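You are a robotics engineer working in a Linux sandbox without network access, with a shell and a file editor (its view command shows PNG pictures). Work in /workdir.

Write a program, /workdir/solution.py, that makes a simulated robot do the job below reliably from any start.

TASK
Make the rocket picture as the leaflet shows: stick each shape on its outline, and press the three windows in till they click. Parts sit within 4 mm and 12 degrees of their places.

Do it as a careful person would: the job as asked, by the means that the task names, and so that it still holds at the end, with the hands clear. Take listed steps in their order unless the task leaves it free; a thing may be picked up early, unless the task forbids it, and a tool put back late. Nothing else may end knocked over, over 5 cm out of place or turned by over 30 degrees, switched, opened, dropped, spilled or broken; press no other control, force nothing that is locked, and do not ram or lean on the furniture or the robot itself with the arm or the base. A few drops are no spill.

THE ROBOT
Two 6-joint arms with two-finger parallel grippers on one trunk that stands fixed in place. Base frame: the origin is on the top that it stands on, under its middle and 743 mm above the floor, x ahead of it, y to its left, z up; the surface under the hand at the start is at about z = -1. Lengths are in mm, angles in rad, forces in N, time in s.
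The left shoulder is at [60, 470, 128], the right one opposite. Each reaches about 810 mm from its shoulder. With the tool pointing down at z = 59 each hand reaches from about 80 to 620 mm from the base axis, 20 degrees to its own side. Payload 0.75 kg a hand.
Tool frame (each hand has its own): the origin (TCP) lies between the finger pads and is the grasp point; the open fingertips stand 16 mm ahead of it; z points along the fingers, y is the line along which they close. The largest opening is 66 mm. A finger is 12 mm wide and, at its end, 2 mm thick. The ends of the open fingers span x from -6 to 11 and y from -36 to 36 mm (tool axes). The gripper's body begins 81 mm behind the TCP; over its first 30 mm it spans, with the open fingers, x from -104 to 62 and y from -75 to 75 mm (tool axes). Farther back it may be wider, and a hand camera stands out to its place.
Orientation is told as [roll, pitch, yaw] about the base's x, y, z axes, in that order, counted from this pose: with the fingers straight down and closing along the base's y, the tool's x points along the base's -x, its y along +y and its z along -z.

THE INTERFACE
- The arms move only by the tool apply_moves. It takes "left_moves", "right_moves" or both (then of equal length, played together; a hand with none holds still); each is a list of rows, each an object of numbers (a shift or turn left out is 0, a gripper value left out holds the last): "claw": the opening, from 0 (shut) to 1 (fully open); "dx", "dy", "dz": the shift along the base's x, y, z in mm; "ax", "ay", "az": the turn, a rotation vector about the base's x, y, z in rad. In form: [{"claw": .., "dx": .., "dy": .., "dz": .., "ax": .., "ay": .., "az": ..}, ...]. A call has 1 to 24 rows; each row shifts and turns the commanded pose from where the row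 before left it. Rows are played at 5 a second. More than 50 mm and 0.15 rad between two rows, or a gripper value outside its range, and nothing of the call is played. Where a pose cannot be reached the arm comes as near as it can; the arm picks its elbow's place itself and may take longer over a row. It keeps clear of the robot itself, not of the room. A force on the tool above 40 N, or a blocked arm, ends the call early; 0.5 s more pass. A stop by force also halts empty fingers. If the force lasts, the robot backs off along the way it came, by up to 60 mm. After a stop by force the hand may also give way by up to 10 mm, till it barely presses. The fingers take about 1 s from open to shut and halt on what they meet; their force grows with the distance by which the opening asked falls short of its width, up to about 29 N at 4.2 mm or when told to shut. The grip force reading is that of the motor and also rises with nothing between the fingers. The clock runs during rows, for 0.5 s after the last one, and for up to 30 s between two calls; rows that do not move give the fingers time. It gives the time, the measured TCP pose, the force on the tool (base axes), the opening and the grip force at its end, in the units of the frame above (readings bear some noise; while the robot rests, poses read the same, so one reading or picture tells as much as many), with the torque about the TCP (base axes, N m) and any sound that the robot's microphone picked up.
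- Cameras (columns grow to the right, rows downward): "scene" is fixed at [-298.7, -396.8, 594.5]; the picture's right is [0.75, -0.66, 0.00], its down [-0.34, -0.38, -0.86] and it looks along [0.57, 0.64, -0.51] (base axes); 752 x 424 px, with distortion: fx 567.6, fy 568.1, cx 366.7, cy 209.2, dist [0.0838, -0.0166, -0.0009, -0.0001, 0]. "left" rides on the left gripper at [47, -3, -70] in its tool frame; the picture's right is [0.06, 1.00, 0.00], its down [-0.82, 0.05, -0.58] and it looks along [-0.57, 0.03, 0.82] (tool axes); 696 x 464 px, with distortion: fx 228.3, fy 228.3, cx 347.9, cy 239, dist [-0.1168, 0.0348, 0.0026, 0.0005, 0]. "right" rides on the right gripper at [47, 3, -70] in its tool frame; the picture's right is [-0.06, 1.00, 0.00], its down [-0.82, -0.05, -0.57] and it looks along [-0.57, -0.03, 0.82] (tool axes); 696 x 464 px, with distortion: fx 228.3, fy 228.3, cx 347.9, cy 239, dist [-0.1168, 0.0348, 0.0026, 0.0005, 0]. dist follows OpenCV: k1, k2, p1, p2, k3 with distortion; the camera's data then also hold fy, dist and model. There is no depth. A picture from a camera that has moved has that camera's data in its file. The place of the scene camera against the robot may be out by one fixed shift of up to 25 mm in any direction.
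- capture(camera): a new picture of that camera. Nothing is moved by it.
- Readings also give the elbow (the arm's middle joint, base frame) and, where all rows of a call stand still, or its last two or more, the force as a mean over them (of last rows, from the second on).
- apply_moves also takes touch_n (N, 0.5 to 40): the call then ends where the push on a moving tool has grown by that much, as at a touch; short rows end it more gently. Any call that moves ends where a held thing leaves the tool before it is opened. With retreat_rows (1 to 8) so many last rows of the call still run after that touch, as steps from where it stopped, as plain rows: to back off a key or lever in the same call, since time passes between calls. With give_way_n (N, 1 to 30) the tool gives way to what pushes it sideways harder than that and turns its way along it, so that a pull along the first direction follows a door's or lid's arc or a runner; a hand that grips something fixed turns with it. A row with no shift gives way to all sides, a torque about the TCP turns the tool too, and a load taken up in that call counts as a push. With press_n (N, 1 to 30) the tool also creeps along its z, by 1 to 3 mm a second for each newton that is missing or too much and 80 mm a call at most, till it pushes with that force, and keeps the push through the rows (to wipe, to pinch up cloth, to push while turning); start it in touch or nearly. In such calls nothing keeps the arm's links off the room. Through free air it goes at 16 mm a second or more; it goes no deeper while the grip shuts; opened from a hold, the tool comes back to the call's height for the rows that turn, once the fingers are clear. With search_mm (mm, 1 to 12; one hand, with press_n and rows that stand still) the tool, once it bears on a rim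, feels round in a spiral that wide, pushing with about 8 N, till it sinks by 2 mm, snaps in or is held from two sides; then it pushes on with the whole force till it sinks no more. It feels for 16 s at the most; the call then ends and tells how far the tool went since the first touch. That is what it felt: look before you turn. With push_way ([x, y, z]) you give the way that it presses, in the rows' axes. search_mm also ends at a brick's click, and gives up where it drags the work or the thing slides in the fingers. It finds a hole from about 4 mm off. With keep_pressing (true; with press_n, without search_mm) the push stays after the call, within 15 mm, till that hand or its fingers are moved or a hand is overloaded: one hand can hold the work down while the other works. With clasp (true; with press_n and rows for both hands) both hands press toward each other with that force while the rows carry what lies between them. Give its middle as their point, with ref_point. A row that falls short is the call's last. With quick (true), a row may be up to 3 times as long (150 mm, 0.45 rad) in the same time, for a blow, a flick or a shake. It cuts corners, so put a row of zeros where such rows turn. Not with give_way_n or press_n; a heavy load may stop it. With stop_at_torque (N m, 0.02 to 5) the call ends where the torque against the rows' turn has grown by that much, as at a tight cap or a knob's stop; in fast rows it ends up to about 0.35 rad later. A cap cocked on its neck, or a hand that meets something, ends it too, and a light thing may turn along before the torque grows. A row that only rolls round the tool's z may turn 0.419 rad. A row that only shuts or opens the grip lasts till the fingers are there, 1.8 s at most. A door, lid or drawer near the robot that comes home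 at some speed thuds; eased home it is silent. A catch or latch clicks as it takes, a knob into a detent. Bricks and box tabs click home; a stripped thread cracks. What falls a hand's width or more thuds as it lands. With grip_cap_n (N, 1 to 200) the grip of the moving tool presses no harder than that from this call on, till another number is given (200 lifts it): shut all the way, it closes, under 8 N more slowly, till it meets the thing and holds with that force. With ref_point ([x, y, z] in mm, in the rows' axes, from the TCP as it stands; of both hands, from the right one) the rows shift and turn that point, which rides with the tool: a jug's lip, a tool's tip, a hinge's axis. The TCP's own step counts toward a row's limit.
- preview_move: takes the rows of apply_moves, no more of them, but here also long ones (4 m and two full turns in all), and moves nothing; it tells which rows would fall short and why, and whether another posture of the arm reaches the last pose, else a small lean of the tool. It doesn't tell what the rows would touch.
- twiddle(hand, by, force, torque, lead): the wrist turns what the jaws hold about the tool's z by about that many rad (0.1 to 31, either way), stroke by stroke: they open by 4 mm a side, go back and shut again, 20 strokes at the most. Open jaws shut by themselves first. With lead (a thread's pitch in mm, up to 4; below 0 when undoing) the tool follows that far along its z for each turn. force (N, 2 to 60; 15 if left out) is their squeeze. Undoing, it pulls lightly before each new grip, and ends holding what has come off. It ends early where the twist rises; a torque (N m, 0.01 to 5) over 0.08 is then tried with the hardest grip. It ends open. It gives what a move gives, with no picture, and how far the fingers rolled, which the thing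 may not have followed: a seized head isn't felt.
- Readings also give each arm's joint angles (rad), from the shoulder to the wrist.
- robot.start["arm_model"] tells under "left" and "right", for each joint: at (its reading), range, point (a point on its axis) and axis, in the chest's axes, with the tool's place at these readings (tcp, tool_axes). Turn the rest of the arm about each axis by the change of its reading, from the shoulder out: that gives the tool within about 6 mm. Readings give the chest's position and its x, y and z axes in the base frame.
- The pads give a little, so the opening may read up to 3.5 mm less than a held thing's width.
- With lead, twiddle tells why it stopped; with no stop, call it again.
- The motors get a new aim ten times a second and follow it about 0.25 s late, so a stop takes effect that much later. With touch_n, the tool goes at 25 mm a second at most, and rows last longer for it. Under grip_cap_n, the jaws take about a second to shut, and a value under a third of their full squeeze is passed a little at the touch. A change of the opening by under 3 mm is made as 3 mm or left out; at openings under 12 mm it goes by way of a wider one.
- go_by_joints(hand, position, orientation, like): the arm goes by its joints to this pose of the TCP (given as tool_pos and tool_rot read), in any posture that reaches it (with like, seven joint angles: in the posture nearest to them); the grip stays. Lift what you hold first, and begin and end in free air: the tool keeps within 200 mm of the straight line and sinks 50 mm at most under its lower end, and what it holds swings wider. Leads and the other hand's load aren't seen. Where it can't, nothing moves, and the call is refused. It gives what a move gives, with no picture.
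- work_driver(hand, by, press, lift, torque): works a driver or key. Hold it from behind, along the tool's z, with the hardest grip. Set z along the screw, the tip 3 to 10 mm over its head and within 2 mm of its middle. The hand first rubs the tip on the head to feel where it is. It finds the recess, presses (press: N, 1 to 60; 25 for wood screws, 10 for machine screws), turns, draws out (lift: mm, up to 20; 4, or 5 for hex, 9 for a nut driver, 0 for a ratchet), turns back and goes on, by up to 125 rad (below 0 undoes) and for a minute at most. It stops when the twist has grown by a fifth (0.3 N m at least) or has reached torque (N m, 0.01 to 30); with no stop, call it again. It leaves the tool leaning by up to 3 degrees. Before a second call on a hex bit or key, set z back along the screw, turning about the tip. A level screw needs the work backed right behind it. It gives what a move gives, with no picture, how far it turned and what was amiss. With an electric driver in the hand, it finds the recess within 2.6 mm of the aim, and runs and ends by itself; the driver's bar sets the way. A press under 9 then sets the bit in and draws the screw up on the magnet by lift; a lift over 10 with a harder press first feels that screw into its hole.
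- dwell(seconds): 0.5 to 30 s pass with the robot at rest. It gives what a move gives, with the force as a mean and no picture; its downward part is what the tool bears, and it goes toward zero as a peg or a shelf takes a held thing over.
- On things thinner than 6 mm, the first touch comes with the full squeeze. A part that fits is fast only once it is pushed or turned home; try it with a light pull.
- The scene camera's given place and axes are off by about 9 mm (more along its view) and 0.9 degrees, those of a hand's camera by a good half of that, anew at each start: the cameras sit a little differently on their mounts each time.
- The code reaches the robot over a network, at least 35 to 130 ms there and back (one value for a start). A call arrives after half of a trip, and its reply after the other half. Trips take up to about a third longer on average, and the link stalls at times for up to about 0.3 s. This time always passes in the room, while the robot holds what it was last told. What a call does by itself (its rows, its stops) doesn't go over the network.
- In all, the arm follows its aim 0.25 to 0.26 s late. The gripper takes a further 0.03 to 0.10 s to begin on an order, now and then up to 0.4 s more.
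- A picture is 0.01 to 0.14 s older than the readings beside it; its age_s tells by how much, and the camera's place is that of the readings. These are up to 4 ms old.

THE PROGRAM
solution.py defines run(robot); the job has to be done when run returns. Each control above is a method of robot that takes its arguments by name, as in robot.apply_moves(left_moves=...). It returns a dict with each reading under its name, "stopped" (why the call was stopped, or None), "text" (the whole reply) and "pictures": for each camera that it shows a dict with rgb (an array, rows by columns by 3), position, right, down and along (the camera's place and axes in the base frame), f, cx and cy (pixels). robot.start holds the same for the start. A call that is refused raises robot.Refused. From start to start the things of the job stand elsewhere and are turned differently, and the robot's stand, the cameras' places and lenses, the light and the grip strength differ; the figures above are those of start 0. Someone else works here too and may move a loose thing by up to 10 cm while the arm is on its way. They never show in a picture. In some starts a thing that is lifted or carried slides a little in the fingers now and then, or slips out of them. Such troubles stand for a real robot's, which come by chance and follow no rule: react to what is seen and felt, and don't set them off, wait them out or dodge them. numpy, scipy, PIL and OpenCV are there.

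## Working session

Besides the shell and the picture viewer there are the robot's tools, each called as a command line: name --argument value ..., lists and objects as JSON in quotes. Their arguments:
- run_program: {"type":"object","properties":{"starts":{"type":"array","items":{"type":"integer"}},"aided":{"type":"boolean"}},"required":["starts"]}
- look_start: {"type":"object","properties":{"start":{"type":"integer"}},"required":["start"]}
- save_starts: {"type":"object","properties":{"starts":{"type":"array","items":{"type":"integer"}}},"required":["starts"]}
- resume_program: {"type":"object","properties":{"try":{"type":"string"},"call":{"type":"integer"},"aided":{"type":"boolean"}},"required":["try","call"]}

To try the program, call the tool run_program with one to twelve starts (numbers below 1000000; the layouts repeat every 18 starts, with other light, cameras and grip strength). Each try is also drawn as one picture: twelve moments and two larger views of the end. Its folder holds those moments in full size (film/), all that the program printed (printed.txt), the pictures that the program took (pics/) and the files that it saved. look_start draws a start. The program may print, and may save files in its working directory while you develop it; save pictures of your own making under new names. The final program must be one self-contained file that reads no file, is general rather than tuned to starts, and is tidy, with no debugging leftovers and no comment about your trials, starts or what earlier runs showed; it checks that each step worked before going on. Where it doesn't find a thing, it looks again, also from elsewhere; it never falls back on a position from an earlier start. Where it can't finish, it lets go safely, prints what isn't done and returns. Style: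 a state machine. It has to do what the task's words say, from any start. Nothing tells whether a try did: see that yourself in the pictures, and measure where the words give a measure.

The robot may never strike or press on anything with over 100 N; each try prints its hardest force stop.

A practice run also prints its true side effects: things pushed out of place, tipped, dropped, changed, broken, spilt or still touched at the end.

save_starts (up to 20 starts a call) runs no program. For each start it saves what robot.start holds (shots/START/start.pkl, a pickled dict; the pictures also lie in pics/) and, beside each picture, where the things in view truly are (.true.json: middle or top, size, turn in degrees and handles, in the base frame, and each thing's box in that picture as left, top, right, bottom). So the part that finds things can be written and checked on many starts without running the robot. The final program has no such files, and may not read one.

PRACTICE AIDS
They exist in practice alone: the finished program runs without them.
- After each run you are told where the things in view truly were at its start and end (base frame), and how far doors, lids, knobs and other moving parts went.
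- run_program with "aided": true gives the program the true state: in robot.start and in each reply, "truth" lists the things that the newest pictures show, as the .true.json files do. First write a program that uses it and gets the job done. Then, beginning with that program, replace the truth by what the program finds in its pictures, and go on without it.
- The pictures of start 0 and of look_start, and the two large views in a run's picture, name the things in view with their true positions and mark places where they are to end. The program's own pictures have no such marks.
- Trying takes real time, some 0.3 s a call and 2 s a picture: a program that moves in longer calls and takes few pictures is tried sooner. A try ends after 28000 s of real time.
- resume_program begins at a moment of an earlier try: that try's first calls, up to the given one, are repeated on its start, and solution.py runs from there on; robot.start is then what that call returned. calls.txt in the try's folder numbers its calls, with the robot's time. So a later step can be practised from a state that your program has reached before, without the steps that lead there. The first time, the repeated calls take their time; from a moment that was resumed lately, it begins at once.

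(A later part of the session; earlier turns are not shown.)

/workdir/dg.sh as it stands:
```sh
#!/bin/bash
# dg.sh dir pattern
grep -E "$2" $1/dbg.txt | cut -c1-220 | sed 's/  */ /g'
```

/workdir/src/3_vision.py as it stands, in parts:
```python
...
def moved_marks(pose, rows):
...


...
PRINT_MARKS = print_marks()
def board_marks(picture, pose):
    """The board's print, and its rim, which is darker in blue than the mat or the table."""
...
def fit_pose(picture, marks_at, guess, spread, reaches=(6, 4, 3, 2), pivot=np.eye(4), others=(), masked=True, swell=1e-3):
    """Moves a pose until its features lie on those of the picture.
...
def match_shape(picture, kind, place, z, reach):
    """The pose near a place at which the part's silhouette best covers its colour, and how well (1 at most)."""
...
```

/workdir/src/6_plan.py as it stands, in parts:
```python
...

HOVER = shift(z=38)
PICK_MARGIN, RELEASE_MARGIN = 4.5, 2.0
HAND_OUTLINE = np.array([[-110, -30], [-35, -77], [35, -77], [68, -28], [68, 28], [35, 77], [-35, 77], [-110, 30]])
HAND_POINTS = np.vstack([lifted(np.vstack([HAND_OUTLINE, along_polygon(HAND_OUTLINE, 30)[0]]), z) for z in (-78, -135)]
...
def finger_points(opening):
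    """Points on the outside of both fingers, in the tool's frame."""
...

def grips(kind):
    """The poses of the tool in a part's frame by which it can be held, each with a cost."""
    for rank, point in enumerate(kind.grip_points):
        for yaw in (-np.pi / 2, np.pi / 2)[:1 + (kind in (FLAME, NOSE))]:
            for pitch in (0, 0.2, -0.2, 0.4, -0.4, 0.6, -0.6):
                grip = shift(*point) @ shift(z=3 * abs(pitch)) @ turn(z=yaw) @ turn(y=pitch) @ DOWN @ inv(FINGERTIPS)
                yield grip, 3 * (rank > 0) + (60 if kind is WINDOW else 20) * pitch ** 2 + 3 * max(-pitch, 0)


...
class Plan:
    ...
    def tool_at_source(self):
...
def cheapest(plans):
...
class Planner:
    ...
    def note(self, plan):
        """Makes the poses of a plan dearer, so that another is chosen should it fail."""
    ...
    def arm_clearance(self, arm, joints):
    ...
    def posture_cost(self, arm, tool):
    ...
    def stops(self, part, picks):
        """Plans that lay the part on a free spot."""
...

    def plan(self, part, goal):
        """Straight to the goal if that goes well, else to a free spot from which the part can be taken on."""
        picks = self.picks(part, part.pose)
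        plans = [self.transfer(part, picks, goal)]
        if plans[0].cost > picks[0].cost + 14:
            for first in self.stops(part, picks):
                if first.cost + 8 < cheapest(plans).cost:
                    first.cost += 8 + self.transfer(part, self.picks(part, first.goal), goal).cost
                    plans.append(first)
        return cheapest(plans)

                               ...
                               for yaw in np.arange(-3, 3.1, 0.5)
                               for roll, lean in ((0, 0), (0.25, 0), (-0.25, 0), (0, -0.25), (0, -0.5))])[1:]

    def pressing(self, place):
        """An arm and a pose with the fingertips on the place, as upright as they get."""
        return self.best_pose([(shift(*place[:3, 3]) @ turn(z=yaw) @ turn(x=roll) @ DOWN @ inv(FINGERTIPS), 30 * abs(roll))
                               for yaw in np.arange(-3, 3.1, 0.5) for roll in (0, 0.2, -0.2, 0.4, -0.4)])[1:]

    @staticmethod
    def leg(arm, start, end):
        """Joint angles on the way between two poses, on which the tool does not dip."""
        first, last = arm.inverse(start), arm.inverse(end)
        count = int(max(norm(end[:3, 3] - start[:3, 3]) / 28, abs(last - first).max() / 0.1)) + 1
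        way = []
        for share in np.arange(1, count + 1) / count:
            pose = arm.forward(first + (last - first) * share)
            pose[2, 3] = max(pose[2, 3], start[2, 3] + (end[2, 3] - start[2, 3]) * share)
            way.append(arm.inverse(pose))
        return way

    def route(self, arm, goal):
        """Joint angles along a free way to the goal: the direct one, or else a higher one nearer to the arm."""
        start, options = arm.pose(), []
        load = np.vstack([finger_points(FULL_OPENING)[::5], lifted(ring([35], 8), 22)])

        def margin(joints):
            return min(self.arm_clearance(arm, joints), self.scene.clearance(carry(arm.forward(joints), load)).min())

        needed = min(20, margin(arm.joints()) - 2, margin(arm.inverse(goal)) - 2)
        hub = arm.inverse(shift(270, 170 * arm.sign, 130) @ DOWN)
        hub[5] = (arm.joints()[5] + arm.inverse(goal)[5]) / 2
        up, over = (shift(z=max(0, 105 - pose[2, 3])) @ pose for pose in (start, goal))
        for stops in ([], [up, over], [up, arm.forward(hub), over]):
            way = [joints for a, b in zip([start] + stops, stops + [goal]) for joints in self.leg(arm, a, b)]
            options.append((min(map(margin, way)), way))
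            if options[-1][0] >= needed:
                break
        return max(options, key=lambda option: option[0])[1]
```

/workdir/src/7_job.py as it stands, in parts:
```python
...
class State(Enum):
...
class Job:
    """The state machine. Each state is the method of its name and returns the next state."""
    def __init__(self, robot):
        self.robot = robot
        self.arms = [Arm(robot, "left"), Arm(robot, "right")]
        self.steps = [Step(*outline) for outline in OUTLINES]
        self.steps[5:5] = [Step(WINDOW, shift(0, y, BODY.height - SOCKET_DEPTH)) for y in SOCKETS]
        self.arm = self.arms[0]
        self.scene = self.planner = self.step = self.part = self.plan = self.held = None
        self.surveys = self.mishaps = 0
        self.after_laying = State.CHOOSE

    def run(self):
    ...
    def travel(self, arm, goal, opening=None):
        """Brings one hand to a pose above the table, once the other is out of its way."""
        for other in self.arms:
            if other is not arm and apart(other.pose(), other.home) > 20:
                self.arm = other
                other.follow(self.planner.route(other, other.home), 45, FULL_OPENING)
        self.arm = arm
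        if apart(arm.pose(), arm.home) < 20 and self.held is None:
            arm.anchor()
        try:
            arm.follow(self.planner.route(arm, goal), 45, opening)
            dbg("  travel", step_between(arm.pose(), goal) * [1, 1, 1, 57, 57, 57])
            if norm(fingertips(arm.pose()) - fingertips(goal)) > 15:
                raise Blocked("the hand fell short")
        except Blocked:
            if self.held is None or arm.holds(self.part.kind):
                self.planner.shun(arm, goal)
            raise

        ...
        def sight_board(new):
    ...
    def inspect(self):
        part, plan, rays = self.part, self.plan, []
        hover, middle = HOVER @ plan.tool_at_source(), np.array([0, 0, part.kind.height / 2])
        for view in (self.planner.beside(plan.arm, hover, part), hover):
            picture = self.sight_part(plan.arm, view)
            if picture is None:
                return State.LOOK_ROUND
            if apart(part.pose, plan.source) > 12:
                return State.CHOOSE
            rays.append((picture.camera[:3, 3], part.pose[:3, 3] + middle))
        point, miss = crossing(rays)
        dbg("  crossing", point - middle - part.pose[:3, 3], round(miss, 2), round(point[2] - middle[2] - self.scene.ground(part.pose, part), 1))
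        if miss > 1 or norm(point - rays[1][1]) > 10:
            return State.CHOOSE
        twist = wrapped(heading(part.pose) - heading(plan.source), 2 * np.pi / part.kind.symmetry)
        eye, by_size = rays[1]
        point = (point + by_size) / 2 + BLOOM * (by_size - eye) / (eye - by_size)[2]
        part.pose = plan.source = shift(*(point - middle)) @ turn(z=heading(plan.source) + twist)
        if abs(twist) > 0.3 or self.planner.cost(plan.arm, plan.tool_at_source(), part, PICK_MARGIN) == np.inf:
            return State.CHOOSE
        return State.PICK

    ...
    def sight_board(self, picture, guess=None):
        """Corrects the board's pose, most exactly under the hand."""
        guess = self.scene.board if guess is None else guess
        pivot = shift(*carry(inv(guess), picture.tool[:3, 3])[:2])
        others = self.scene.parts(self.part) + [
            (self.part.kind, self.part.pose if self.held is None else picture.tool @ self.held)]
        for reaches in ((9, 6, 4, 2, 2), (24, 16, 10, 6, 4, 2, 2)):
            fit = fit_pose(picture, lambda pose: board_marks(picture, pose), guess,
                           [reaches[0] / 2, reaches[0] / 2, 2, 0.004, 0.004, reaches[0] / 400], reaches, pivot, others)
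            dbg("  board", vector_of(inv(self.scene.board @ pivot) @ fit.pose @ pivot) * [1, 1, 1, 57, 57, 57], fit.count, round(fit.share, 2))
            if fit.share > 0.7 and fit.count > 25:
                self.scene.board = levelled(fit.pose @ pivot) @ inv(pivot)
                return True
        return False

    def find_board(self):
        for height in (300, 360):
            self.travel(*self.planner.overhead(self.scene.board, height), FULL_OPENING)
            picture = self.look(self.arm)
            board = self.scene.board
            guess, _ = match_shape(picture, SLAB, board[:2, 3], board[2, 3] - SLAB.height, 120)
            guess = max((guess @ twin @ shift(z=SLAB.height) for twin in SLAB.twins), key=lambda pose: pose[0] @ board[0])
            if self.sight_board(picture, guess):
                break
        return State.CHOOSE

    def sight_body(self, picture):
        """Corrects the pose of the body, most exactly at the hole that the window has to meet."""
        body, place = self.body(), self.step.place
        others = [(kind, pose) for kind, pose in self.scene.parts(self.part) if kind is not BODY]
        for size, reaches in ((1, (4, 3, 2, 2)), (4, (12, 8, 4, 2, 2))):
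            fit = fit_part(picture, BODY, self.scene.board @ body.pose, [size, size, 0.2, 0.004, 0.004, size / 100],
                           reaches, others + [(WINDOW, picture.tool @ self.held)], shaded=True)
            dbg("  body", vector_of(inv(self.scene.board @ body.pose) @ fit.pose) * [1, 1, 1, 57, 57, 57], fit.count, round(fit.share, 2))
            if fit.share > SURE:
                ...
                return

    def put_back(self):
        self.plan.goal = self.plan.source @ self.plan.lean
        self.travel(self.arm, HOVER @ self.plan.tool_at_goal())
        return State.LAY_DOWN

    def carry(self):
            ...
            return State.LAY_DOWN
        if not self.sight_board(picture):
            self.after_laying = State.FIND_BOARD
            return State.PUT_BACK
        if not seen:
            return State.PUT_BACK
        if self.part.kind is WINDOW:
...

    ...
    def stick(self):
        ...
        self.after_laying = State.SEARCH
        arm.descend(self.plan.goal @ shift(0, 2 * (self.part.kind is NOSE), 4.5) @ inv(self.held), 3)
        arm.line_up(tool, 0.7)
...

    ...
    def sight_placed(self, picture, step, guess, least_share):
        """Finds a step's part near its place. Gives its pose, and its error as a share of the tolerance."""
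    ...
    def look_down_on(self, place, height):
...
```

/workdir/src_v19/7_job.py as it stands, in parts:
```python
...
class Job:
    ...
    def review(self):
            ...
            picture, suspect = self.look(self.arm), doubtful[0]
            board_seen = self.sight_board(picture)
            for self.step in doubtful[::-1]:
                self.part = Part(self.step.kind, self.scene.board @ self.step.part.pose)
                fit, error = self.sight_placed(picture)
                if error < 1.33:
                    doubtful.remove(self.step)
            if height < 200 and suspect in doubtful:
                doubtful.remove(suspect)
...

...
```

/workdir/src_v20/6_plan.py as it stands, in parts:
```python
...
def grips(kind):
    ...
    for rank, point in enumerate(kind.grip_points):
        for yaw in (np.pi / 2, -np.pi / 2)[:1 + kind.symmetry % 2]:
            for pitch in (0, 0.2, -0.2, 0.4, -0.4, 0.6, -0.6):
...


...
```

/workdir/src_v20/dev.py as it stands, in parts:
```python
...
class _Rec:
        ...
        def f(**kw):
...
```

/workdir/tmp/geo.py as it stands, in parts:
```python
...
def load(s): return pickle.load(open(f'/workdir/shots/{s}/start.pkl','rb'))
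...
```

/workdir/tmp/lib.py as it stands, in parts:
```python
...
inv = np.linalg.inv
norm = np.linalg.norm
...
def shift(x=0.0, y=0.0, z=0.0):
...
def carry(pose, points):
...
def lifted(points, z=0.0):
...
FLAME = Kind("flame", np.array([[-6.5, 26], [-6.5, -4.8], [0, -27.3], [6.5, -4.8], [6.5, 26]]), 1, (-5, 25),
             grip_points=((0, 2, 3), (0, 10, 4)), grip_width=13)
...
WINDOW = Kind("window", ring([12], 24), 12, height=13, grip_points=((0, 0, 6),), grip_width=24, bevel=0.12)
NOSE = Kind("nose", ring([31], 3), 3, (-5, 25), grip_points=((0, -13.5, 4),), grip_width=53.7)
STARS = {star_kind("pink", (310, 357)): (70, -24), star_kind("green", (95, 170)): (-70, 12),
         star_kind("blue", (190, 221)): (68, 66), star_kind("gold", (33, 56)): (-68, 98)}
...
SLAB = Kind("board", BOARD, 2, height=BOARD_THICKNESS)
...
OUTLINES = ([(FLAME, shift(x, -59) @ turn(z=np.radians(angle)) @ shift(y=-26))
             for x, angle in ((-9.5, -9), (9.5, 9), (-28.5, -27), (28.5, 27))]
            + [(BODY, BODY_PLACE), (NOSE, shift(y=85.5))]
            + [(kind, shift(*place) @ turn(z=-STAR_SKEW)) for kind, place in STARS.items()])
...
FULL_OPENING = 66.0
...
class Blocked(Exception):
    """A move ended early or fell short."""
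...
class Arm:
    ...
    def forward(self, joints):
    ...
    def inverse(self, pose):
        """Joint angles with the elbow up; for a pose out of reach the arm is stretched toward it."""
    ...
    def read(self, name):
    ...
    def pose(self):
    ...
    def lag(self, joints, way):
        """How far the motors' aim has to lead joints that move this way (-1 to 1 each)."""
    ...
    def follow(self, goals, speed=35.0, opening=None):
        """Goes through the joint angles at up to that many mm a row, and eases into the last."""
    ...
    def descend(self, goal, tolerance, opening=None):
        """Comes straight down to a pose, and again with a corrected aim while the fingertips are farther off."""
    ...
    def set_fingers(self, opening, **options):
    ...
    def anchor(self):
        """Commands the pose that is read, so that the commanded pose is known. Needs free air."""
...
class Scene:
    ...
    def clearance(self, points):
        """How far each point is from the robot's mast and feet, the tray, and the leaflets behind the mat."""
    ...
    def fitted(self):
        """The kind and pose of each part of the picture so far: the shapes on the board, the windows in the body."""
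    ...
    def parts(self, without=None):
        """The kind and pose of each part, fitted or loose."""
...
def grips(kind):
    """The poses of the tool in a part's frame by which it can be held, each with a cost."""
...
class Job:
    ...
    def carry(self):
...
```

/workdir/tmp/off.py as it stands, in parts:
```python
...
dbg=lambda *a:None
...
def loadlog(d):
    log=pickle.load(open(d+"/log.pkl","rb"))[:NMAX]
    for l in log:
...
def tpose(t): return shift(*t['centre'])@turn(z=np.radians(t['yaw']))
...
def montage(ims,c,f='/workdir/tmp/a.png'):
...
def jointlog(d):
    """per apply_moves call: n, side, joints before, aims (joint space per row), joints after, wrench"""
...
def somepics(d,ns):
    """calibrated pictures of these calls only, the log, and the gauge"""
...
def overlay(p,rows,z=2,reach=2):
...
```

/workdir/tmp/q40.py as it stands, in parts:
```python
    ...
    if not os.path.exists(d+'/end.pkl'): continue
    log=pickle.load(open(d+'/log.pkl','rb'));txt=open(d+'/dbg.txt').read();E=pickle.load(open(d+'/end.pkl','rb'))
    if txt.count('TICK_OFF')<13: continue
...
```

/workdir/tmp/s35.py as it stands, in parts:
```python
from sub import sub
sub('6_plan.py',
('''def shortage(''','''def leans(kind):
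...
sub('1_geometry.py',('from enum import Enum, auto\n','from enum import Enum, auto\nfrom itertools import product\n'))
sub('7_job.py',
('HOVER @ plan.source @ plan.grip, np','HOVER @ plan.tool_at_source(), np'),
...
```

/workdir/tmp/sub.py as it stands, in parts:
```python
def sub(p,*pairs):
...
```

run_program --starts '[37,39,40,41,42,43]' --aided true

```text
start 37: the program ran to its end; ended at 970 s after 438 calls; force stops 0; side effects: none; picture: runs/029_start37/film.png
truly, at the start (base frame, mm): picture board middle [356.0, 1.0, -5.0], turned -96.0 degrees; rocket body middle [248.0, 293.0, -2.0], turned -125.0 degrees; nose cone middle [428.0, -254.0, -2.0], turned 138.0 degrees; flame shape middle [473.0, 174.0, -2.0], turned -13.0 degrees; flame shape middle [62.0, 94.0, -3.0], turned 102.0 degrees; flame shape middle [299.0, -323.0, -2.0], turned 14.0 degrees; flame shape middle [324.0, -162.0, -2.0], turned 160.0 degrees; star shape middle [289.0, -240.0, -2.0], turned -92.0 degrees; star shape middle [146.0, 37.0, -3.0], turned -26.0 degrees; star shape middle [379.0, -166.0, -2.0], turned -139.0 degrees; star shape middle [350.0, 145.0, -2.0], turned 84.0 degrees; window disc middle [234.0, -158.0, 0.0], turned -167.0 degrees; window disc middle [155.0, -30.0, -2.0], turned -83.0 degrees; window disc middle [435.0, -168.0, 0.0], turned -27.0 degrees; leaflet middle [624.0, -44.0, 124.0], turned -94.0 degrees; letter tile middle [301.0, -398.0, 19.0], turned -96.0 degrees
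truly, at the end (base frame, mm): picture board middle [348.0, 0.0, -5.0], turned -97.0 degrees; rocket body middle [354.0, 0.0, 2.0], turned -97.0 degrees; nose cone middle [430.0, -15.0, 2.0], turned 144.0 degrees; flame shape middle [263.0, -4.0, 2.0], turned -87.0 degrees; flame shape middle [262.0, -29.0, 2.0], turned -70.0 degrees; flame shape middle [273.0, 49.0, 2.0], turned -124.0 degrees; flame shape middle [267.0, 23.0, 2.0], turned -106.0 degrees; star shape middle [452.0, 53.0, 2.0], turned -169.0 degrees; star shape middle [406.0, -74.0, 2.0], turned -25.0 degrees; star shape middle [370.0, 70.0, 2.0], turned -97.0 degrees; star shape middle [317.0, -66.0, 2.0], turned -97.0 degrees; window disc middle [316.0, 5.0, 10.0], turned -174.0 degrees; window disc middle [354.0, 0.0, 10.0], turned -118.0 degrees; window disc middle [392.0, -4.0, 10.0], turned 176.0 degrees; letter tile middle [294.0, -460.0, 19.0], turned -96.0 degrees; letter tile middle [301.0, -398.0, 19.0], turned -96.0 degrees
JUDGE 13/13 r2.2/0 n2.4/1 f1.1/1 f1.1/0 f1.9/0 f1.6/0 s2.1/0 s0.1/0 s2.2/0 s0.9/0 w2.6/15 w2.2/15 w2.3/15

start 39: the program ran to its end; ended at 846 s after 397 calls; force stops 0; side effects: none; picture: runs/029_start39/film.png
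truly, at the start (base frame, mm): picture board middle [253.0, 139.0, 0.0], turned -78.0 degrees; rocket body middle [282.0, 344.0, 3.0], turned -54.0 degrees; nose cone middle [355.0, -114.0, 3.0], turned 36.0 degrees; flame shape middle [284.0, 435.0, 3.0], turned 83.0 degrees; flame shape middle [147.0, 352.0, 3.0], turned 149.0 degrees; flame shape middle [150.0, -30.0, 3.0], turned 26.0 degrees; flame shape middle [19.0, 142.0, 2.0], turned 123.0 degrees; star shape middle [222.0, -224.0, 2.0], turned -77.0 degrees; star shape middle [39.0, 309.0, 2.0], turned -102.0 degrees; star shape middle [187.0, -147.0, 3.0], turned -118.0 degrees; star shape middle [196.0, 421.0, 3.0], turned 64.0 degrees; window disc middle [193.0, -8.0, 5.0], turned 161.0 degrees; window disc middle [387.0, -24.0, 5.0], turned -9.0 degrees; window disc middle [283.0, -15.0, 5.0], turned -172.0 degrees; letter tile middle [349.0, -379.0, 24.0], turned -78.0 degrees; letter stand middle [397.0, -587.0, 36.0], turned -78.0 degrees
truly, at the end (base frame, mm): picture board middle [250.0, 143.0, 0.0], turned -78.0 degrees; rocket body middle [257.0, 144.0, 7.0], turned 102.0 degrees; nose cone middle [331.0, 154.0, 7.0], turned 162.0 degrees; flame shape middle [161.0, 165.0, 7.0], turned -105.0 degrees; flame shape middle [179.0, 87.0, 7.0], turned -51.0 degrees; flame shape middle [166.0, 139.0, 7.0], turned -87.0 degrees; flame shape middle [171.0, 112.0, 7.0], turned -69.0 degrees; star shape middle [330.0, 230.0, 7.0], turned 66.0 degrees; star shape middle [330.0, 91.0, 7.0], turned -78.0 degrees; star shape middle [246.0, 214.0, 7.0], turned 138.0 degrees; star shape middle [239.0, 71.0, 7.0], turned 66.0 degrees; window disc middle [257.0, 144.0, 15.0], turned -160.0 degrees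; window disc middle [294.0, 152.0, 15.0], turned -1.0 degrees; window disc middle [219.0, 136.0, 15.0], turned 170.0 degrees; letter tile middle [349.0, -379.0, 24.0], turned -78.0 degrees; letter tile middle [266.0, -397.0, 24.0], turned -78.0 degrees
JUDGE 13/13 r1.1/0 n0.6/0 f0.4/0 f1.1/0 f1.7/0 f1.0/0 s0.6/0 s0.6/0 s1.4/0 s0.8/0 w1.1/15 w1.1/15 w1.8/15

start 40: the program ran to its end; ended at 1586 s after 673 calls; force stops 0; side effects: none; picture: runs/029_start40/film.png
truly, at the start (base frame, mm): picture board middle [279.0, 55.0, 0.0], turned -83.0 degrees; rocket body middle [331.0, 262.0, 3.0], turned 10.0 degrees; nose cone middle [376.0, -240.0, 3.0], turned 6.0 degrees; flame shape middle [86.0, 296.0, 3.0], turned 121.0 degrees; flame shape middle [206.0, 384.0, 2.0], turned 68.0 degrees; flame shape middle [420.0, -137.0, 3.0], turned -3.0 degrees; star shape middle [366.0, -134.0, 3.0], turned -77.0 degrees; star shape middle [325.0, 380.0, 3.0], turned 176.0 degrees; star shape middle [262.0, -202.0, 3.0], turned 97.0 degrees; star shape middle [236.0, 265.0, 3.0], turned -46.0 degrees; window disc middle [392.0, -84.0, 5.0], turned -173.0 degrees; window disc middle [186.0, -99.0, 5.0], turned 39.0 degrees; window disc middle [295.0, -85.0, 5.0], turned -100.0 degrees; leaflet middle [548.0, 88.0, 129.0], turned -83.0 degrees; letter tile middle [319.0, -347.0, 24.0], turned -83.0 degrees; letter tile middle [235.0, -357.0, 24.0], turned -83.0 degrees
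truly, at the end (base frame, mm): picture board middle [221.0, 64.0, 0.0], turned -77.0 degrees; rocket body middle [228.0, 66.0, 7.0], turned 103.0 degrees; nose cone middle [299.0, 89.0, 7.0], turned 43.0 degrees; flame shape middle [134.0, 84.0, 7.0], turned -104.0 degrees; flame shape middle [140.0, 31.0, 7.0], turned -69.0 degrees; flame shape middle [151.0, 6.0, 7.0], turned -50.0 degrees; flame shape middle [134.0, 57.0, 7.0], turned -87.0 degrees; star shape middle [177.0, -101.0, 3.0], turned -134.0 degrees; star shape middle [298.0, 11.0, 7.0], turned 66.0 degrees; star shape middle [219.0, 131.0, 7.0], turned -149.0 degrees; star shape middle [214.0, -7.0, 7.0], turned -5.0 degrees; window disc middle [265.0, 75.0, 15.0], turned -172.0 degrees; window disc middle [228.0, 66.0, 15.0], turned 171.0 degrees; window disc middle [191.0, 57.0, 15.0], turned -89.0 degrees; letter tile middle [327.0, -408.0, 24.0], turned -83.0 degrees; letter tile middle [334.0, -470.0, 24.0], turned -83.0 degrees
Not done: gold star
JUDGE 12/13 r0.8/0 n0.1/0 f2.3/0 f1.7/1 f1.0/0 f1.9/1 s97.7/15!! s2.5/1 s2.6/0 s0.9/0 w1.0/15 w0.8/15 w0.8/15

start 41: the program ran to its end; ended at 1045 s after 486 calls; force stops 0; side effects: none; picture: runs/029_start41/film.png
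truly, at the start (base frame, mm): picture board middle [313.0, 52.0, -2.0], turned -83.0 degrees; rocket body middle [250.0, 334.0, 1.0], turned 2.0 degrees; nose cone middle [126.0, -156.0, 0.0], turned -173.0 degrees; flame shape middle [225.0, 190.0, 1.0], turned -15.0 degrees; flame shape middle [88.0, 35.0, 0.0], turned 124.0 degrees; flame shape middle [130.0, -277.0, 0.0], turned 121.0 degrees; flame shape middle [302.0, -97.0, 1.0], turned 56.0 degrees; star shape middle [367.0, -211.0, 1.0], turned 23.0 degrees; star shape middle [371.0, 224.0, 1.0], turned -28.0 degrees; star shape middle [278.0, -289.0, 1.0], turned -75.0 degrees; star shape middle [371.0, 348.0, 1.0], turned 65.0 degrees; window disc middle [354.0, -148.0, 3.0], turned 6.0 degrees; window disc middle [444.0, -142.0, 3.0], turned -93.0 degrees; window disc middle [272.0, -219.0, 3.0], turned 133.0 degrees; leaflet middle [580.0, 97.0, 127.0], turned -81.0 degrees; letter tile middle [269.0, -368.0, 22.0], turned -82.0 degrees
truly, at the end (base frame, mm): picture board middle [311.0, 55.0, -2.0], turned -83.0 degrees; rocket body middle [318.0, 56.0, 5.0], turned 97.0 degrees; nose cone middle [404.0, 67.0, 5.0], turned -83.0 degrees; flame shape middle [229.0, 33.0, 5.0], turned -75.0 degrees; flame shape middle [235.0, 4.0, 5.0], turned -56.0 degrees; flame shape middle [226.0, 84.0, 5.0], turned -110.0 degrees; flame shape middle [225.0, 58.0, 5.0], turned -93.0 degrees; star shape middle [401.0, 132.0, 5.0], turned -156.0 degrees; star shape middle [383.0, -7.0, 5.0], turned 132.0 degrees; star shape middle [315.0, 130.0, 5.0], turned -11.0 degrees; star shape middle [294.0, -17.0, 5.0], turned 132.0 degrees; window disc middle [318.0, 56.0, 13.0], turned 131.0 degrees; window disc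 middle [355.0, 60.0, 13.0], turned 11.0 degrees; window disc middle [280.0, 52.0, 13.0], turned -142.0 degrees; letter tile middle [361.0, -418.0, 22.0], turned -82.0 degrees; letter tile middle [277.0, -429.0, 22.0], turned -82.0 degrees
Stopped in STICK: something lies on the outline
JUDGE 13/13 r0.9/0 n0.8/0 f1.8/1 f1.2/0 f1.8/0 f0.3/1 s0.8/1 s1.4/1 s2.3/0 s1.7/1 w0.9/15 w1.8/15 w1.4/15

start 42: the program ran to its end; ended at 1078 s after 508 calls; force stops 0; side effects: none; picture: runs/029_start42/film.png
truly, at the start (base frame, mm): picture board middle [346.0, 97.0, -1.0], turned -97.0 degrees; rocket body middle [436.0, 366.0, 2.0], turned 34.0 degrees; nose cone middle [257.0, -225.0, 1.0], turned -44.0 degrees; flame shape middle [126.0, 152.0, 0.0], turned 139.0 degrees; flame shape middle [69.0, 185.0, 0.0], turned -157.0 degrees; flame shape middle [388.0, -62.0, 2.0], turned -177.0 degrees; flame shape middle [375.0, -248.0, 0.0], turned 110.0 degrees; star shape middle [118.0, -78.0, 0.0], turned -135.0 degrees; star shape middle [279.0, 358.0, 2.0], turned 99.0 degrees; star shape middle [128.0, 51.0, 0.0], turned -44.0 degrees; star shape middle [82.0, 265.0, 0.0], turned -147.0 degrees; window disc middle [333.0, 212.0, 3.0], turned 74.0 degrees; window disc middle [361.0, 262.0, 3.0], turned 57.0 degrees; window disc middle [338.0, -115.0, 3.0], turned 126.0 degrees; leaflet middle [612.0, 65.0, 128.0], turned -96.0 degrees; letter tile middle [287.0, -302.0, 22.0], turned -97.0 degrees
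truly, at the end (base frame, mm): picture board middle [338.0, 103.0, -1.0], turned -97.0 degrees; rocket body middle [346.0, 102.0, 6.0], turned 84.0 degrees; nose cone middle [420.0, 86.0, 6.0], turned 143.0 degrees; flame shape middle [253.0, 100.0, 6.0], turned -88.0 degrees; flame shape middle [255.0, 128.0, 6.0], turned -106.0 degrees; flame shape middle [263.0, 154.0, 6.0], turned -124.0 degrees; flame shape middle [254.0, 73.0, 6.0], turned -70.0 degrees; star shape middle [443.0, 160.0, 6.0], turned 119.0 degrees; star shape middle [395.0, 27.0, 6.0], turned 119.0 degrees; star shape middle [359.0, 174.0, 6.0], turned -24.0 degrees; star shape middle [308.0, 36.0, 6.0], turned -97.0 degrees; window disc middle [346.0, 102.0, 13.0], turned 39.0 degrees; window disc middle [308.0, 106.0, 13.0], turned 18.0 degrees; window disc middle [384.0, 97.0, 13.0], turned -81.0 degrees; letter tile middle [360.0, -404.0, 22.0], turned -97.0 degrees; letter tile middle [272.0, -425.0, 22.0], turned -97.0 degrees
Stopped in CARRY: stopped in row 9 (left hand): the held thing left the tool; the commanded pose is now the measured one
JUDGE 13/13 r0.1/1 n1.8/0 f0.7/0 f1.4/0 f1.9/0 f2.5/0 s2.5/0 s1.4/0 s1.3/1 s0.6/0 w0.1/14 w0.7/14 w0.5/14

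start 43: the program ran to its end; ended at 1692 s after 734 calls; force stops 0; side effects: none; picture: runs/029_start43/film.png
truly, at the start (base frame, mm): picture board middle [329.0, 65.0, -4.0], turned -83.0 degrees; rocket body middle [318.0, 277.0, -1.0], turned -74.0 degrees; nose cone middle [167.0, -144.0, -2.0], turned -26.0 degrees; flame shape middle [422.0, 304.0, -1.0], turned -169.0 degrees; flame shape middle [206.0, 205.0, -1.0], turned 141.0 degrees; flame shape middle [311.0, -170.0, -1.0], turned 102.0 degrees; flame shape middle [255.0, -106.0, -1.0], turned -144.0 degrees; star shape middle [387.0, -150.0, -1.0], turned 58.0 degrees; star shape middle [360.0, 366.0, -1.0], turned 60.0 degrees; star shape middle [418.0, -258.0, -2.0], turned -114.0 degrees; star shape middle [212.0, 344.0, -1.0], turned -76.0 degrees; window disc middle [142.0, 119.0, -1.0], turned 126.0 degrees; window disc middle [360.0, -88.0, 1.0], turned 25.0 degrees; window disc middle [77.0, 21.0, -1.0], turned -4.0 degrees; letter tile middle [370.0, -336.0, 20.0], turned -83.0 degrees; letter tile middle [286.0, -347.0, 20.0], turned -83.0 degrees
truly, at the end (base frame, mm): picture board middle [338.0, 126.0, -4.0], turned -64.0 degrees; rocket body middle [344.0, 130.0, 3.0], turned -64.0 degrees; nose cone middle [421.0, 166.0, 3.0], turned -64.0 degrees; flame shape middle [245.0, 126.0, 3.0], turned -91.0 degrees; flame shape middle [253.0, 100.0, 3.0], turned -73.0 degrees; flame shape middle [281.0, 53.0, 3.0], turned -37.0 degrees; flame shape middle [267.0, 78.0, 3.0], turned -55.0 degrees; star shape middle [174.0, -67.0, -2.0], turned 75.0 degrees; star shape middle [428.0, 91.0, 3.0], turned -136.0 degrees; star shape middle [318.0,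 197.0, 3.0], turned 8.0 degrees; star shape middle [349.0, 54.0, 3.0], turned -64.0 degrees; window disc middle [309.0, 114.0, 11.0], turned -179.0 degrees; window disc middle [344.0, 130.0, 11.0], turned -159.0 degrees; window disc middle [378.0, 146.0, 11.0], turned -99.0 degrees; letter tile middle [293.0, -409.0, 20.0], turned -83.0 degrees; letter tile middle [301.0, -470.0, 20.0], turned -83.0 degrees
Not done: gold star
JUDGE 12/13 r1.3/0 n1.2/0 f1.5/0 f3.1/0 f1.1/0 f1.6/0 s209.2/5!! s1.6/0 s1.0/0 s0.7/0 w2.3/15 w1.3/15 w1.4/15
```

```bash
cd /workdir && for s in 40 43; do ./dg.sh runs/029_start$s 'placed|held|plans|!!|grip|\] [A-Z]' | awk '/TICK_OFF blue/{f=1} f' | cut -c1-90 | grep -v 'CHOOSE\|PICK\|CARRY\|INSPECT' | head -24; echo; done; ./dg.sh runs/029_start41 '.' | grep -B16 -A3 '!!' | cut -c1-100
```

```text
[367] TICK_OFF blue star
[368] plans [(13.2, True)]
[379] grip 21.1 20.4 0.6
[383] held [ 0.28 0.04 -0. 0.07 0.12 -0.94] 31 0.66 21.1
[383] PUT_BACK gold star
[385] LAY_DOWN gold star
[391] FIND_BOARD gold star
[401] plans [(13.7, True)]
[410] grip 21.1 21.1 0.6
[415] held [ 0.83 -5.5 -1.4 -0.13 -0.07 -3.28] 40 0.89 20.8
[415] PUT_BACK gold star
[418] LAY_DOWN gold star
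[425] FIND_BOARD gold star
[435] plans [(10.0, True)]
[441] grip 21.1 20.8 0.6
[445] held [ 0.65 -2.41 -1.4 -0.05 0.01 -2.17] 44 1.0 20.8
[445] PUT_BACK gold star
[447] LAY_DOWN gold star
[453] FIND_BOARD gold star
[460] plans [(10.0, True)]
[466] grip 21.1 20.9 0.6
[471] held [ 0.61 -0.48 -0. 0.04 -0.01 -1.5 ] 46 1.0 21.1
[471] PUT_BACK gold star
[474] LAY_DOWN gold star

[412] TICK_OFF blue star
[413] plans [(8.8, True)]
[420] grip 21.0 20.1 0.6
[424] held [ 0.44 0.7 0. 0.06 0.04 -0.78] 43 0.96 21.0
[424] PUT_BACK gold star
[426] LAY_DOWN gold star
[432] FIND_BOARD gold star
[438] plans [(9.1, True)]
[446] grip 21.0 20.6 0.6
[451] held [ 1.07 1.55 1.4 0.02 0.16 -3.85] 28 0.6 21.0
[451] PUT_BACK gold star
[454] LAY_DOWN gold star
[460] FIND_BOARD gold star
[466] plans [(11.2, True)]
[477] grip 21.0 20.1 0.6
[481] held [ 0.12 0.84 1.39 0.02 -0.02 -2.32] 21 0.44 21.0
[481] PUT_BACK gold star
[483] LAY_DOWN gold star
[489] FIND_BOARD gold star
[498] plans [(11.6, True)]
[510] grip 21.1 18.7 0.6
[515] held [ 0.2 1.61 0. -0.02 0.02 -2.16] 19 0.4 21.1
[515] PUT_BACK gold star
[518] LAY_DOWN gold star

[264] crossing [-0.49 2.06 3.39] 0.01 0.4
[264] PICK nose
[265] descend [1.16 0.06 1.01]
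[266] descend [ 1.13 -0.74 0.1 ]
[267] grip 52.5 19.5 0.2
[268] CARRY nose
[270] travel [-0.23 0.27 -1. 0.23 0.09 0.04]
[271] held [-0.85 1.73 0.5 -0.1 -0.09 1.97] 75 1.0 52.5
[271] board [ 1.54 0.19 -0.64 -0.01 0.05 0.13] 113 0.93
[271] STICK nose
[272] descend [-0.84 -0.76 -1.39]
[272] line [-2.13 -1.96]
[273] line [-0.95 0.17]
[274] line [0.23 0.45]
[275] lower 5.8 2 [-2.45 3.48 6.63] [-0.01 0.36 -0.16]
[276] lower 0 4 [-0.85 1.33 7.01] [0. 0. 0.]
[276] !! stopped something lies on the outline
[276] RECOVER nose
[278] PUT_BACK nose
[280] travel [ 1.64 0.73 3.82 -0.27 -0.12 0.08]
```

```bash
cd /workdir/tmp && for s in 40 43; do ../dg.sh ../runs/029_start$s ' board' | awk -F'[][]' '$2>370{print $2,$5}' | tr '\n' '|'; echo; done; cat > q41.py <<'E'
from off import *
ims=[]
for s,ns in((40,[383,471]),(43,[424,481])):
  pics,log,G=somepics(f'../runs/029_start{s}',ns)
  for n,p in pics.items():
    T=log[n]['r']['truth'];B=G@tpose([t for t in T if 'board' in t['name']][0])@shift(z=2)
    oth=[(k,B@q) for k,q in OUTLINES[:-1]];f=fit_pose(p,lambda q:board_marks(p,q),B,[4,4,4,.01,.01,.02],(9,6,4,2,2),others=oth)
    ims.append(overlay(p,moved_marks(f.pose,board_marks(p,f.pose)[len(PRINT_MARKS)-30:]),.9))
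montage(ims,2)
E
timeout 100 python3 q41.py
```

```text
383  0 0.0|383  0 0.0|397  191 0.43|397  190 0.43|400  204 0.45|400  204 0.45|415  0 0.0|415  7 0.07|431  197 0.46|431  196 0.46|434  210 0.48|434  210 0.48|445  0 0.0|445  0 0.0|456  180 0.41|456  182 0.41|459  201 0.42|459  199 0.42|471  0 0.0|471  0 0.0|483  182 0.42|483  183 0.42|486  202 0.42|486  202 0.42|498  0 0.0|498  0 0.0|509  183 0.42|509  183 0.42|512  208 0.43|512  208 0.43|525  0 0.0|525  0 0.0|537  184 0.42|537  184 0.42|540  204 0.42|540  202 0.42|551  0 0.0|551  0 0.0|561  183 0.42|561  183 0.42|564  200 0.42|564  198 0.41|575  0 0.0|575  0 0.0|584  177 0.41|584  177 0.41|587  206 0.43|587  208 0.43|599  0 0.0|599  0 0.0|612  188 0.43|612  184 0.42|615  197 0.41|615  196 0.41|626  0 0.0|626  0 0.0|637  177 0.4|637  178 0.41|640  196 0.41|640  198 0.41|
382  57 0.8|391  108 0.86|402  122 0.93|412  145 0.98|424  0 0.0|424  5 0.11|435  184 0.52|435  185 0.53|437  210 0.55|437  211 0.55|451  0 0.0|451  0 0.0|463  127 0.39|463  128 0.4|465  203 0.48|465  201 0.48|481  0 0.0|481  5 0.09|495  126 0.39|495  127 0.4|497  202 0.48|497  202 0.48|515  6 0.14|515  6 0.12|530  125 0.4|530  127 0.4|532  200 0.48|532  199 0.47|545  0 0.0|545  0 0.0|557  129 0.4|557  127 0.4|559  201 0.48|559  203 0.48|595  0 0.0|595  0 0.0|606  123 0.38|606  126 0.39|608  200 0.48|608  201 0.48|619  0 0.0|619  0 0.0|628  127 0.4|628  124 0.39|630  205 0.49|630  205 0.49|644  8 0.08|644  10 0.07|655  125 0.4|655  128 0.4|657  205 0.49|657  205 0.49|669  0 0.0|669  5 0.06|679  129 0.41|679  128 0.4|681  200 0.48|681  199 0.47|693  0 0.0|693  0 0.0|704  128 0.41|704  129 0.41|706  197 0.47|706  197 0.47|718  0 0.0|718  0 0.0|728  127 0.4|728  125 0.4|730  205 0.49|730  204 0.48|
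```

View /workdir/tmp/a.png

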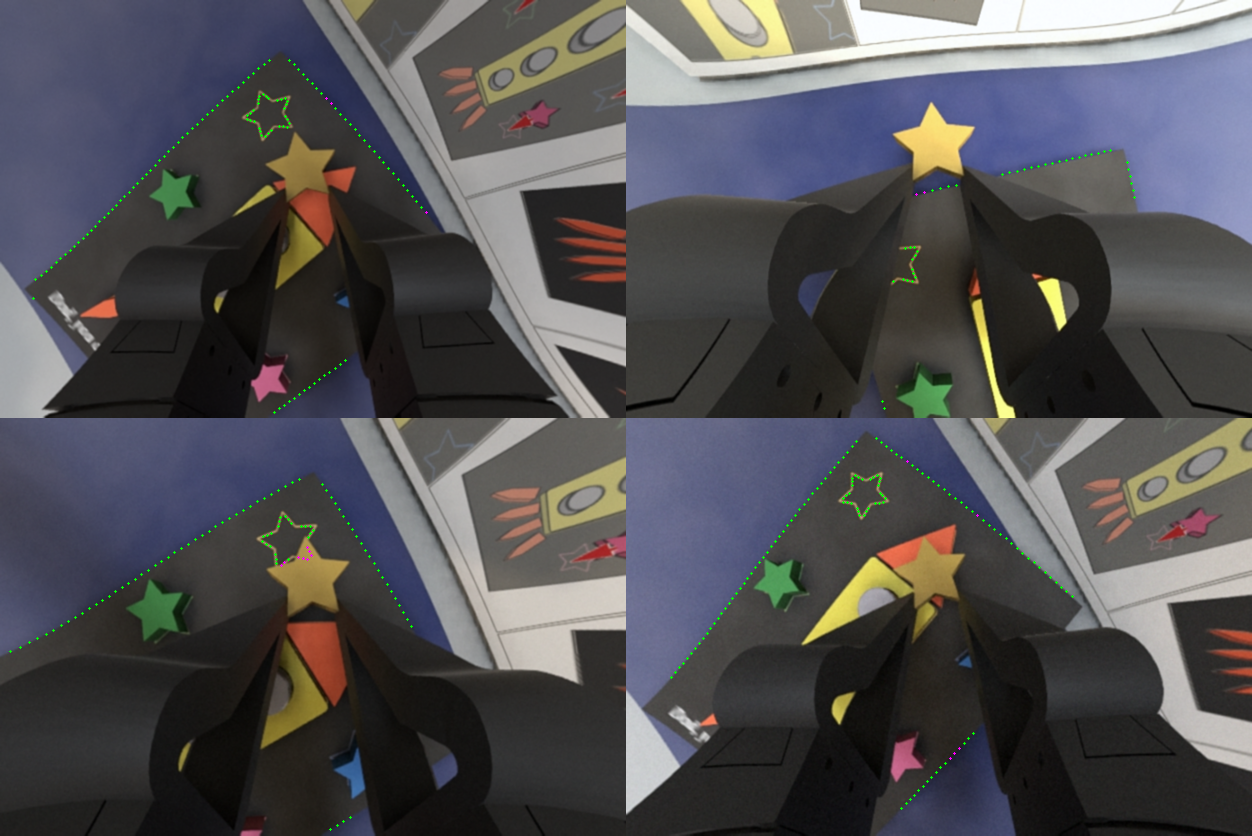

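```bash
cd /workdir/tmp && cat > q42.py <<'E'
from off import *
for d in sys.argv[1:]:
    log=pickle.load(open(d+'/log.pkl','rb'));last=None;txt=open(d+'/dbg.txt').read().split('\n')
    for l in log:
        for t in l['r'].get('truth',[]) if l['call']=='capture' else []:
            if 'board' in t['name']:
                if last and norm(np.subtract(t['centre'],last[1]))>3.5: print(d[-11:],last,'->',l['n'],t['centre'],t['yaw'],[x for x in txt if x and last[0]<=int(x[1:x.index(']')])<l['n'] and x.split()[1].isupper()])
                last=(l['n'],t['centre'],t['yaw'])
E
timeout 200 python3 q42.py ../runs/029_* ; for d in ../runs/01[5-9]_* ../runs/029_*; do echo -n "$(grep -c 'STICK nose' $d/dbg.txt)"; done; echo
python3 - <<'E'
from sub import sub
sub('6_plan.py',("""    def plan(self, part, goal):""",'''    def put_back(self, part, plan):
        """For a part that is held: back to where it lay or, once that has failed, to a free spot."""
        back = replace(plan, cost=self.posture_cost(plan.arm, plan.tool_at_source()), goal=plan.source @ plan.lean)
        return cheapest([back] + self.stops(part, [replace(plan, cost=15)]))

    def plan(self, part, goal):'''))
sub('7_job.py',
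("""        self.after_laying = State.CHOOSE
        self.arm.anchor()""","""        self.after_laying = State.CHOOSE
        self.arm.anchor()"""),
("""            if picture is None:
                return State.LOOK_ROUND
""","""            if picture is None:
                return State.FIND_BOARD
"""),
("""        self.held = None
        return State.LOOK_ROUND
""","""        self.held = None
        return State.FIND_BOARD
"""),
("""        others = self.scene.parts(self.part) + [
            (self.part.kind, self.part.pose if self.held is None else picture.tool @ self.held)]
""","""        others = [(kind, guess @ inv(self.scene.board) @ pose) for kind, pose in self.scene.fitted()]
        others += [(part.kind, picture.tool @ self.held if part is self.part and self.held is not None else part.pose)
                   for part in self.scene.loose]
"""),
(("    def find_board(self):","    def sight_body("),'''    def find_board(self):
        """Where something is not as expected, first makes sure of the board, which may have been moved."""
        for height in (300, 360):
            picture = self.look_down_on(self.scene.board, height)
            board = self.scene.board
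            guess, _ = match_shape(picture, SLAB, board[:2, 3], board[2, 3] - SLAB.height, 120)
            guess = max((guess @ twin @ shift(z=SLAB.height) for twin in SLAB.twins), key=lambda pose: pose[0, :2] @ board[0, :2])
            if self.sight_board(picture) or self.sight_board(picture, guess):
                break
        return State.LOOK_ROUND if self.part in self.scene.loose else State.CHOOSE

'''),
("""        self.plan.goal = self.plan.source @ self.plan.lean
""","""        self.plan = self.planner.put_back(self.part, self.plan)
        self.planner.note(self.plan)
"""),
("""            self.sight_board(picture)
            self.part.pose, error = self.sight_placed(picture, self.step, self.part.pose, least_share)
            if error < np.inf:
                break
""","""            board_seen = self.sight_board(picture)
            self.part.pose, error = self.sight_placed(picture, self.step, self.part.pose, least_share)
            if board_seen and error < np.inf:
                break
        else:
            return State.FIND_BOARD
"""),
("""            if not self.sight_board(picture):
                continue
""","""            if not self.sight_board(picture):
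                self.mishaps += 1
                return State.FIND_BOARD
"""),
("arm.descend(self.plan.goal @ shift(0, 2 * (self.part.kind is NOSE), 4.5) @ inv(self.held), 3)",
 "approach = self.scene.board[:3, :3] @ ((0, 3, 3) if self.part.kind is NOSE else (0, 0, 4.5))\n        arm.descend(shift(*approach) @ tool, 3)"))
E
grep -n "twin" ../src/7_job.py
```

```text
029_start40 (377, [278.0, 53.0, 0.0], -83.0) -> 383 [285.0, 89.0, 0.0] -73.0 ['[377] PICK gold star', '[380] CARRY gold star']
029_start40 (383, [285.0, 89.0, 0.0], -73.0) -> 397 [256.0, 32.0, 0.0] -90.0 ['[383] PUT_BACK gold star', '[385] LAY_DOWN gold star', '[391] FIND_BOARD gold star']
029_start40 (408, [256.0, 32.0, 0.0], -90.0) -> 415 [240.0, 66.0, 0.0] -77.0 ['[408] PICK gold star', '[411] CARRY gold star']
029_start40 (415, [240.0, 66.0, 0.0], -77.0) -> 431 [257.0, 39.0, 0.0] -88.0 ['[415] PUT_BACK gold star', '[418] LAY_DOWN gold star', '[425] FIND_BOARD gold star']
029_start40 (439, [257.0, 39.0, 0.0], -88.0) -> 445 [231.0, 68.0, 0.0] -75.0 ['[439] PICK gold star', '[442] CARRY gold star']
029_start40 (445, [231.0, 68.0, 0.0], -75.0) -> 456 [229.0, 65.0, 0.0] -76.0 ['[445] PUT_BACK gold star', '[447] LAY_DOWN gold star', '[453] FIND_BOARD gold star']
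029_start40 (620, [229.0, 65.0, 0.0], -76.0) -> 626 [225.0, 70.0, 0.0] -74.0 ['[620] PICK gold star', '[623] CARRY gold star']
029_start40 (626, [225.0, 70.0, 0.0], -74.0) -> 637 [221.0, 64.0, 0.0] -77.0 ['[626] PUT_BACK gold star', '[628] LAY_DOWN gold star', '[634] FIND_BOARD gold star']
029_start43 (417, [324.0, 68.0, -4.0], -83.0) -> 424 [328.0, 89.0, -4.0] -76.0 ['[417] PICK gold star', '[421] CARRY gold star']
029_start43 (424, [328.0, 89.0, -4.0], -76.0) -> 435 [323.0, 81.0, -4.0] -79.0 ['[424] PUT_BACK gold star', '[426] LAY_DOWN gold star', '[432] FIND_BOARD gold star']
029_start43 (444, [323.0, 81.0, -4.0], -79.0) -> 451 [338.0, 126.0, -4.0] -64.0 ['[444] PICK gold star', '[447] CARRY gold star']
001121111000101111112222
302:            guess = max((guess @ twin @ shift(z=SLAB.height) for twin in SLAB.twins), key=lambda pose: pose[0, :2] @ board[0, :2])
326:        twin = inv(self.goal()) @ self.plan.goal
341:        self.plan.goal = self.goal() @ twin
```

```bash
cd /workdir/tmp && cat > q43.py <<'E'
from off import *
for s,ns in((40,(381,382,412,413,414)),(43,(422,423,448,449,450))):
    d=f'../runs/029_start{s}';c=pickle.load(open(d+'/cal.pkl','rb'));k=list(STARS)[0];g=list(grips(k))[5][0];P=carry(inv(g),lifted(k.outline))
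    for n,a,q0,Q,q1,w,j in jointlog(d):
        if n in ns: print(s,n,[round(carry(a.forward(q+c[a.side][1]-a.lag(q,0)),P)[:,2].min()-c['board'][2,3]) for q in Q])
E
timeout 200 python3 q43.py
```

```text
40 381 [39, 37, 34, 32, 29, 27, 25, 23, 21, 19, 17, 16, 13, 11, 9, 8, 6, 5, 4, 3, 2, 2, 2, 2]
40 382 [2, 3, 3, 4, 5, 7, 8, 9, 10, 11, 13, 14, 16, 17, 17, 17, 17, 28]
40 412 [28, 26, 24, 22, 20, 19, 17, 15, 13, 11, 10, 8, 7, 6, 5, 4, 2, 1, -1, -2, -3, -4, -4, -5]
40 413 [-5, -5, -4, -4, -3, -2, -1, 1, 2, 4, 5, 6, 7, 9, 10, 12, 13, 15, 17, 19, 20, 20, 20, 20]
40 414 [28]
43 422 [39, 37, 35, 32, 30, 28, 26, 24, 23, 21, 20, 19, 17, 15, 14, 13, 12, 11, 10, 10, 10, 10, 11, 11]
43 423 [12, 13, 14, 15, 17, 18, 19, 20, 21, 22, 24, 25, 26, 26, 26, 26, 29]
43 448 [36, 34, 32, 30, 28, 26, 24, 23, 21, 19, 18, 16, 15, 14, 14, 12, 11, 9, 8, 7, 6, 6, 6, 6]
43 449 [6, 6, 7, 8, 9, 11, 12, 14, 15, 16, 17, 19, 20, 20, 21, 22, 23, 24, 25, 25, 26, 27, 28, 29]
43 450 [30, 31, 32, 32, 32, 32, 32, 29]
```

```bash
cd /workdir/tmp && python3 - <<'E'
from sub import sub
sub('6_plan.py',
("""        for yaw in (-np.pi / 2, np.pi / 2)[:1 + (kind in (FLAME, NOSE))]:""","""        for yaw in (np.pi / 2, -np.pi / 2)[:1 + kind.symmetry % 2]:"""),
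("""                yield grip, 3 * (rank > 0) + (60 if kind is WINDOW else 20) * pitch ** 2 + 3 * max(-pitch, 0)
""","""                slanting_view = 3 * max(-pitch, 0) + 0.3 * max(-inv(grip)[0, 3], 0)
                yield grip, 3 * (rank > 0) + (60 if kind is WINDOW else 25) * pitch ** 2 + slanting_view
"""),
("HOVER = shift(z=38)\n","HOVER = shift(z=38)\nCRUISE_HEIGHT = 60.0\n"),
(("    @staticmethod\n    def leg(","        needed = min(20"),'''    @staticmethod
    def leg(arm, start, end, load):
        """Joint angles on the way between two poses, on which the lowest point of the load arcs upward."""
        def bottom(tool):
            return carry(tool, load)[:, 2].min()

        first, last = arm.inverse(start), arm.inverse(end)
        count = int(max(norm(end[:3, 3] - start[:3, 3]) / 28, abs(last - first).max() / 0.1)) + 1
        sweep = norm((carry(end, load) - carry(start, load))[:, :2], axis=1).max()
        way = []
        for share in np.arange(1, count + 1) / count:
            pose = arm.forward(first + (last - first) * share)
            straight = bottom(start) + (bottom(end) - bottom(start)) * share
            least = max(straight, min(straight + 0.5 * sweep * min(share, 1 - share), CRUISE_HEIGHT))
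            way.append(arm.inverse(shift(z=max(least - bottom(pose), 0)) @ pose))
        return way

    def route(self, arm, goal, cargo=np.empty((0, 3))):
        """Joint angles along a free way to the goal: the direct one, or else a higher one nearer to the arm.

        cargo holds the corners of a held part, in the tool's frame.
        """
        start, options = arm.pose(), []
        load = np.vstack([finger_points(FULL_OPENING)[::5], cargo])

        def margin(joints):
            return min(self.arm_clearance(arm, joints), self.scene.clearance(carry(arm.forward(joints), load)).min())

'''),
("self.leg(arm, a, b)]","self.leg(arm, a, b, load)]"))
sub('7_job.py',
("""        try:
            arm.follow(self.planner.route(arm, goal), 45, opening)
""","""        cargo = [] if self.held is None else [carry(self.held, lifted(self.part.kind.outline))]
        try:
            arm.follow(self.planner.route(arm, goal, *cargo), 45, opening)
"""))
E
cat > e27.py <<'E'

_rng = np.random.default_rng(5)
_travel = Job.travel
def _t(self, arm, goal, opening=None):
    # forced drops: open the fingers part way along the carry
    if self.held is not None and self.step.tries == 1 and _rng.random() < 0.6:
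        way = self.planner.route(arm, goal, carry(self.held, lifted(self.part.kind.outline)))
        arm.follow(way[:1 + int(_rng.random() ** 0.6 * len(way))], 45); arm.set_fingers(66); arm.set_fingers(0)
        raise Blocked("forced drop")
    return _travel(self, arm, goal, opening)
Job.travel = _t
_init = Job.__init__
def _i(self, robot):
    global _rng
    _init(self, robot); _rng = np.random.default_rng(int(abs(robot.start['left_tool_pos'][0]) * 10))
Job.__init__ = _i
MOST_MISHAPS = 40
LIMIT = 2400
E
cd .. && ./build.sh
```

```text
(no output)
```

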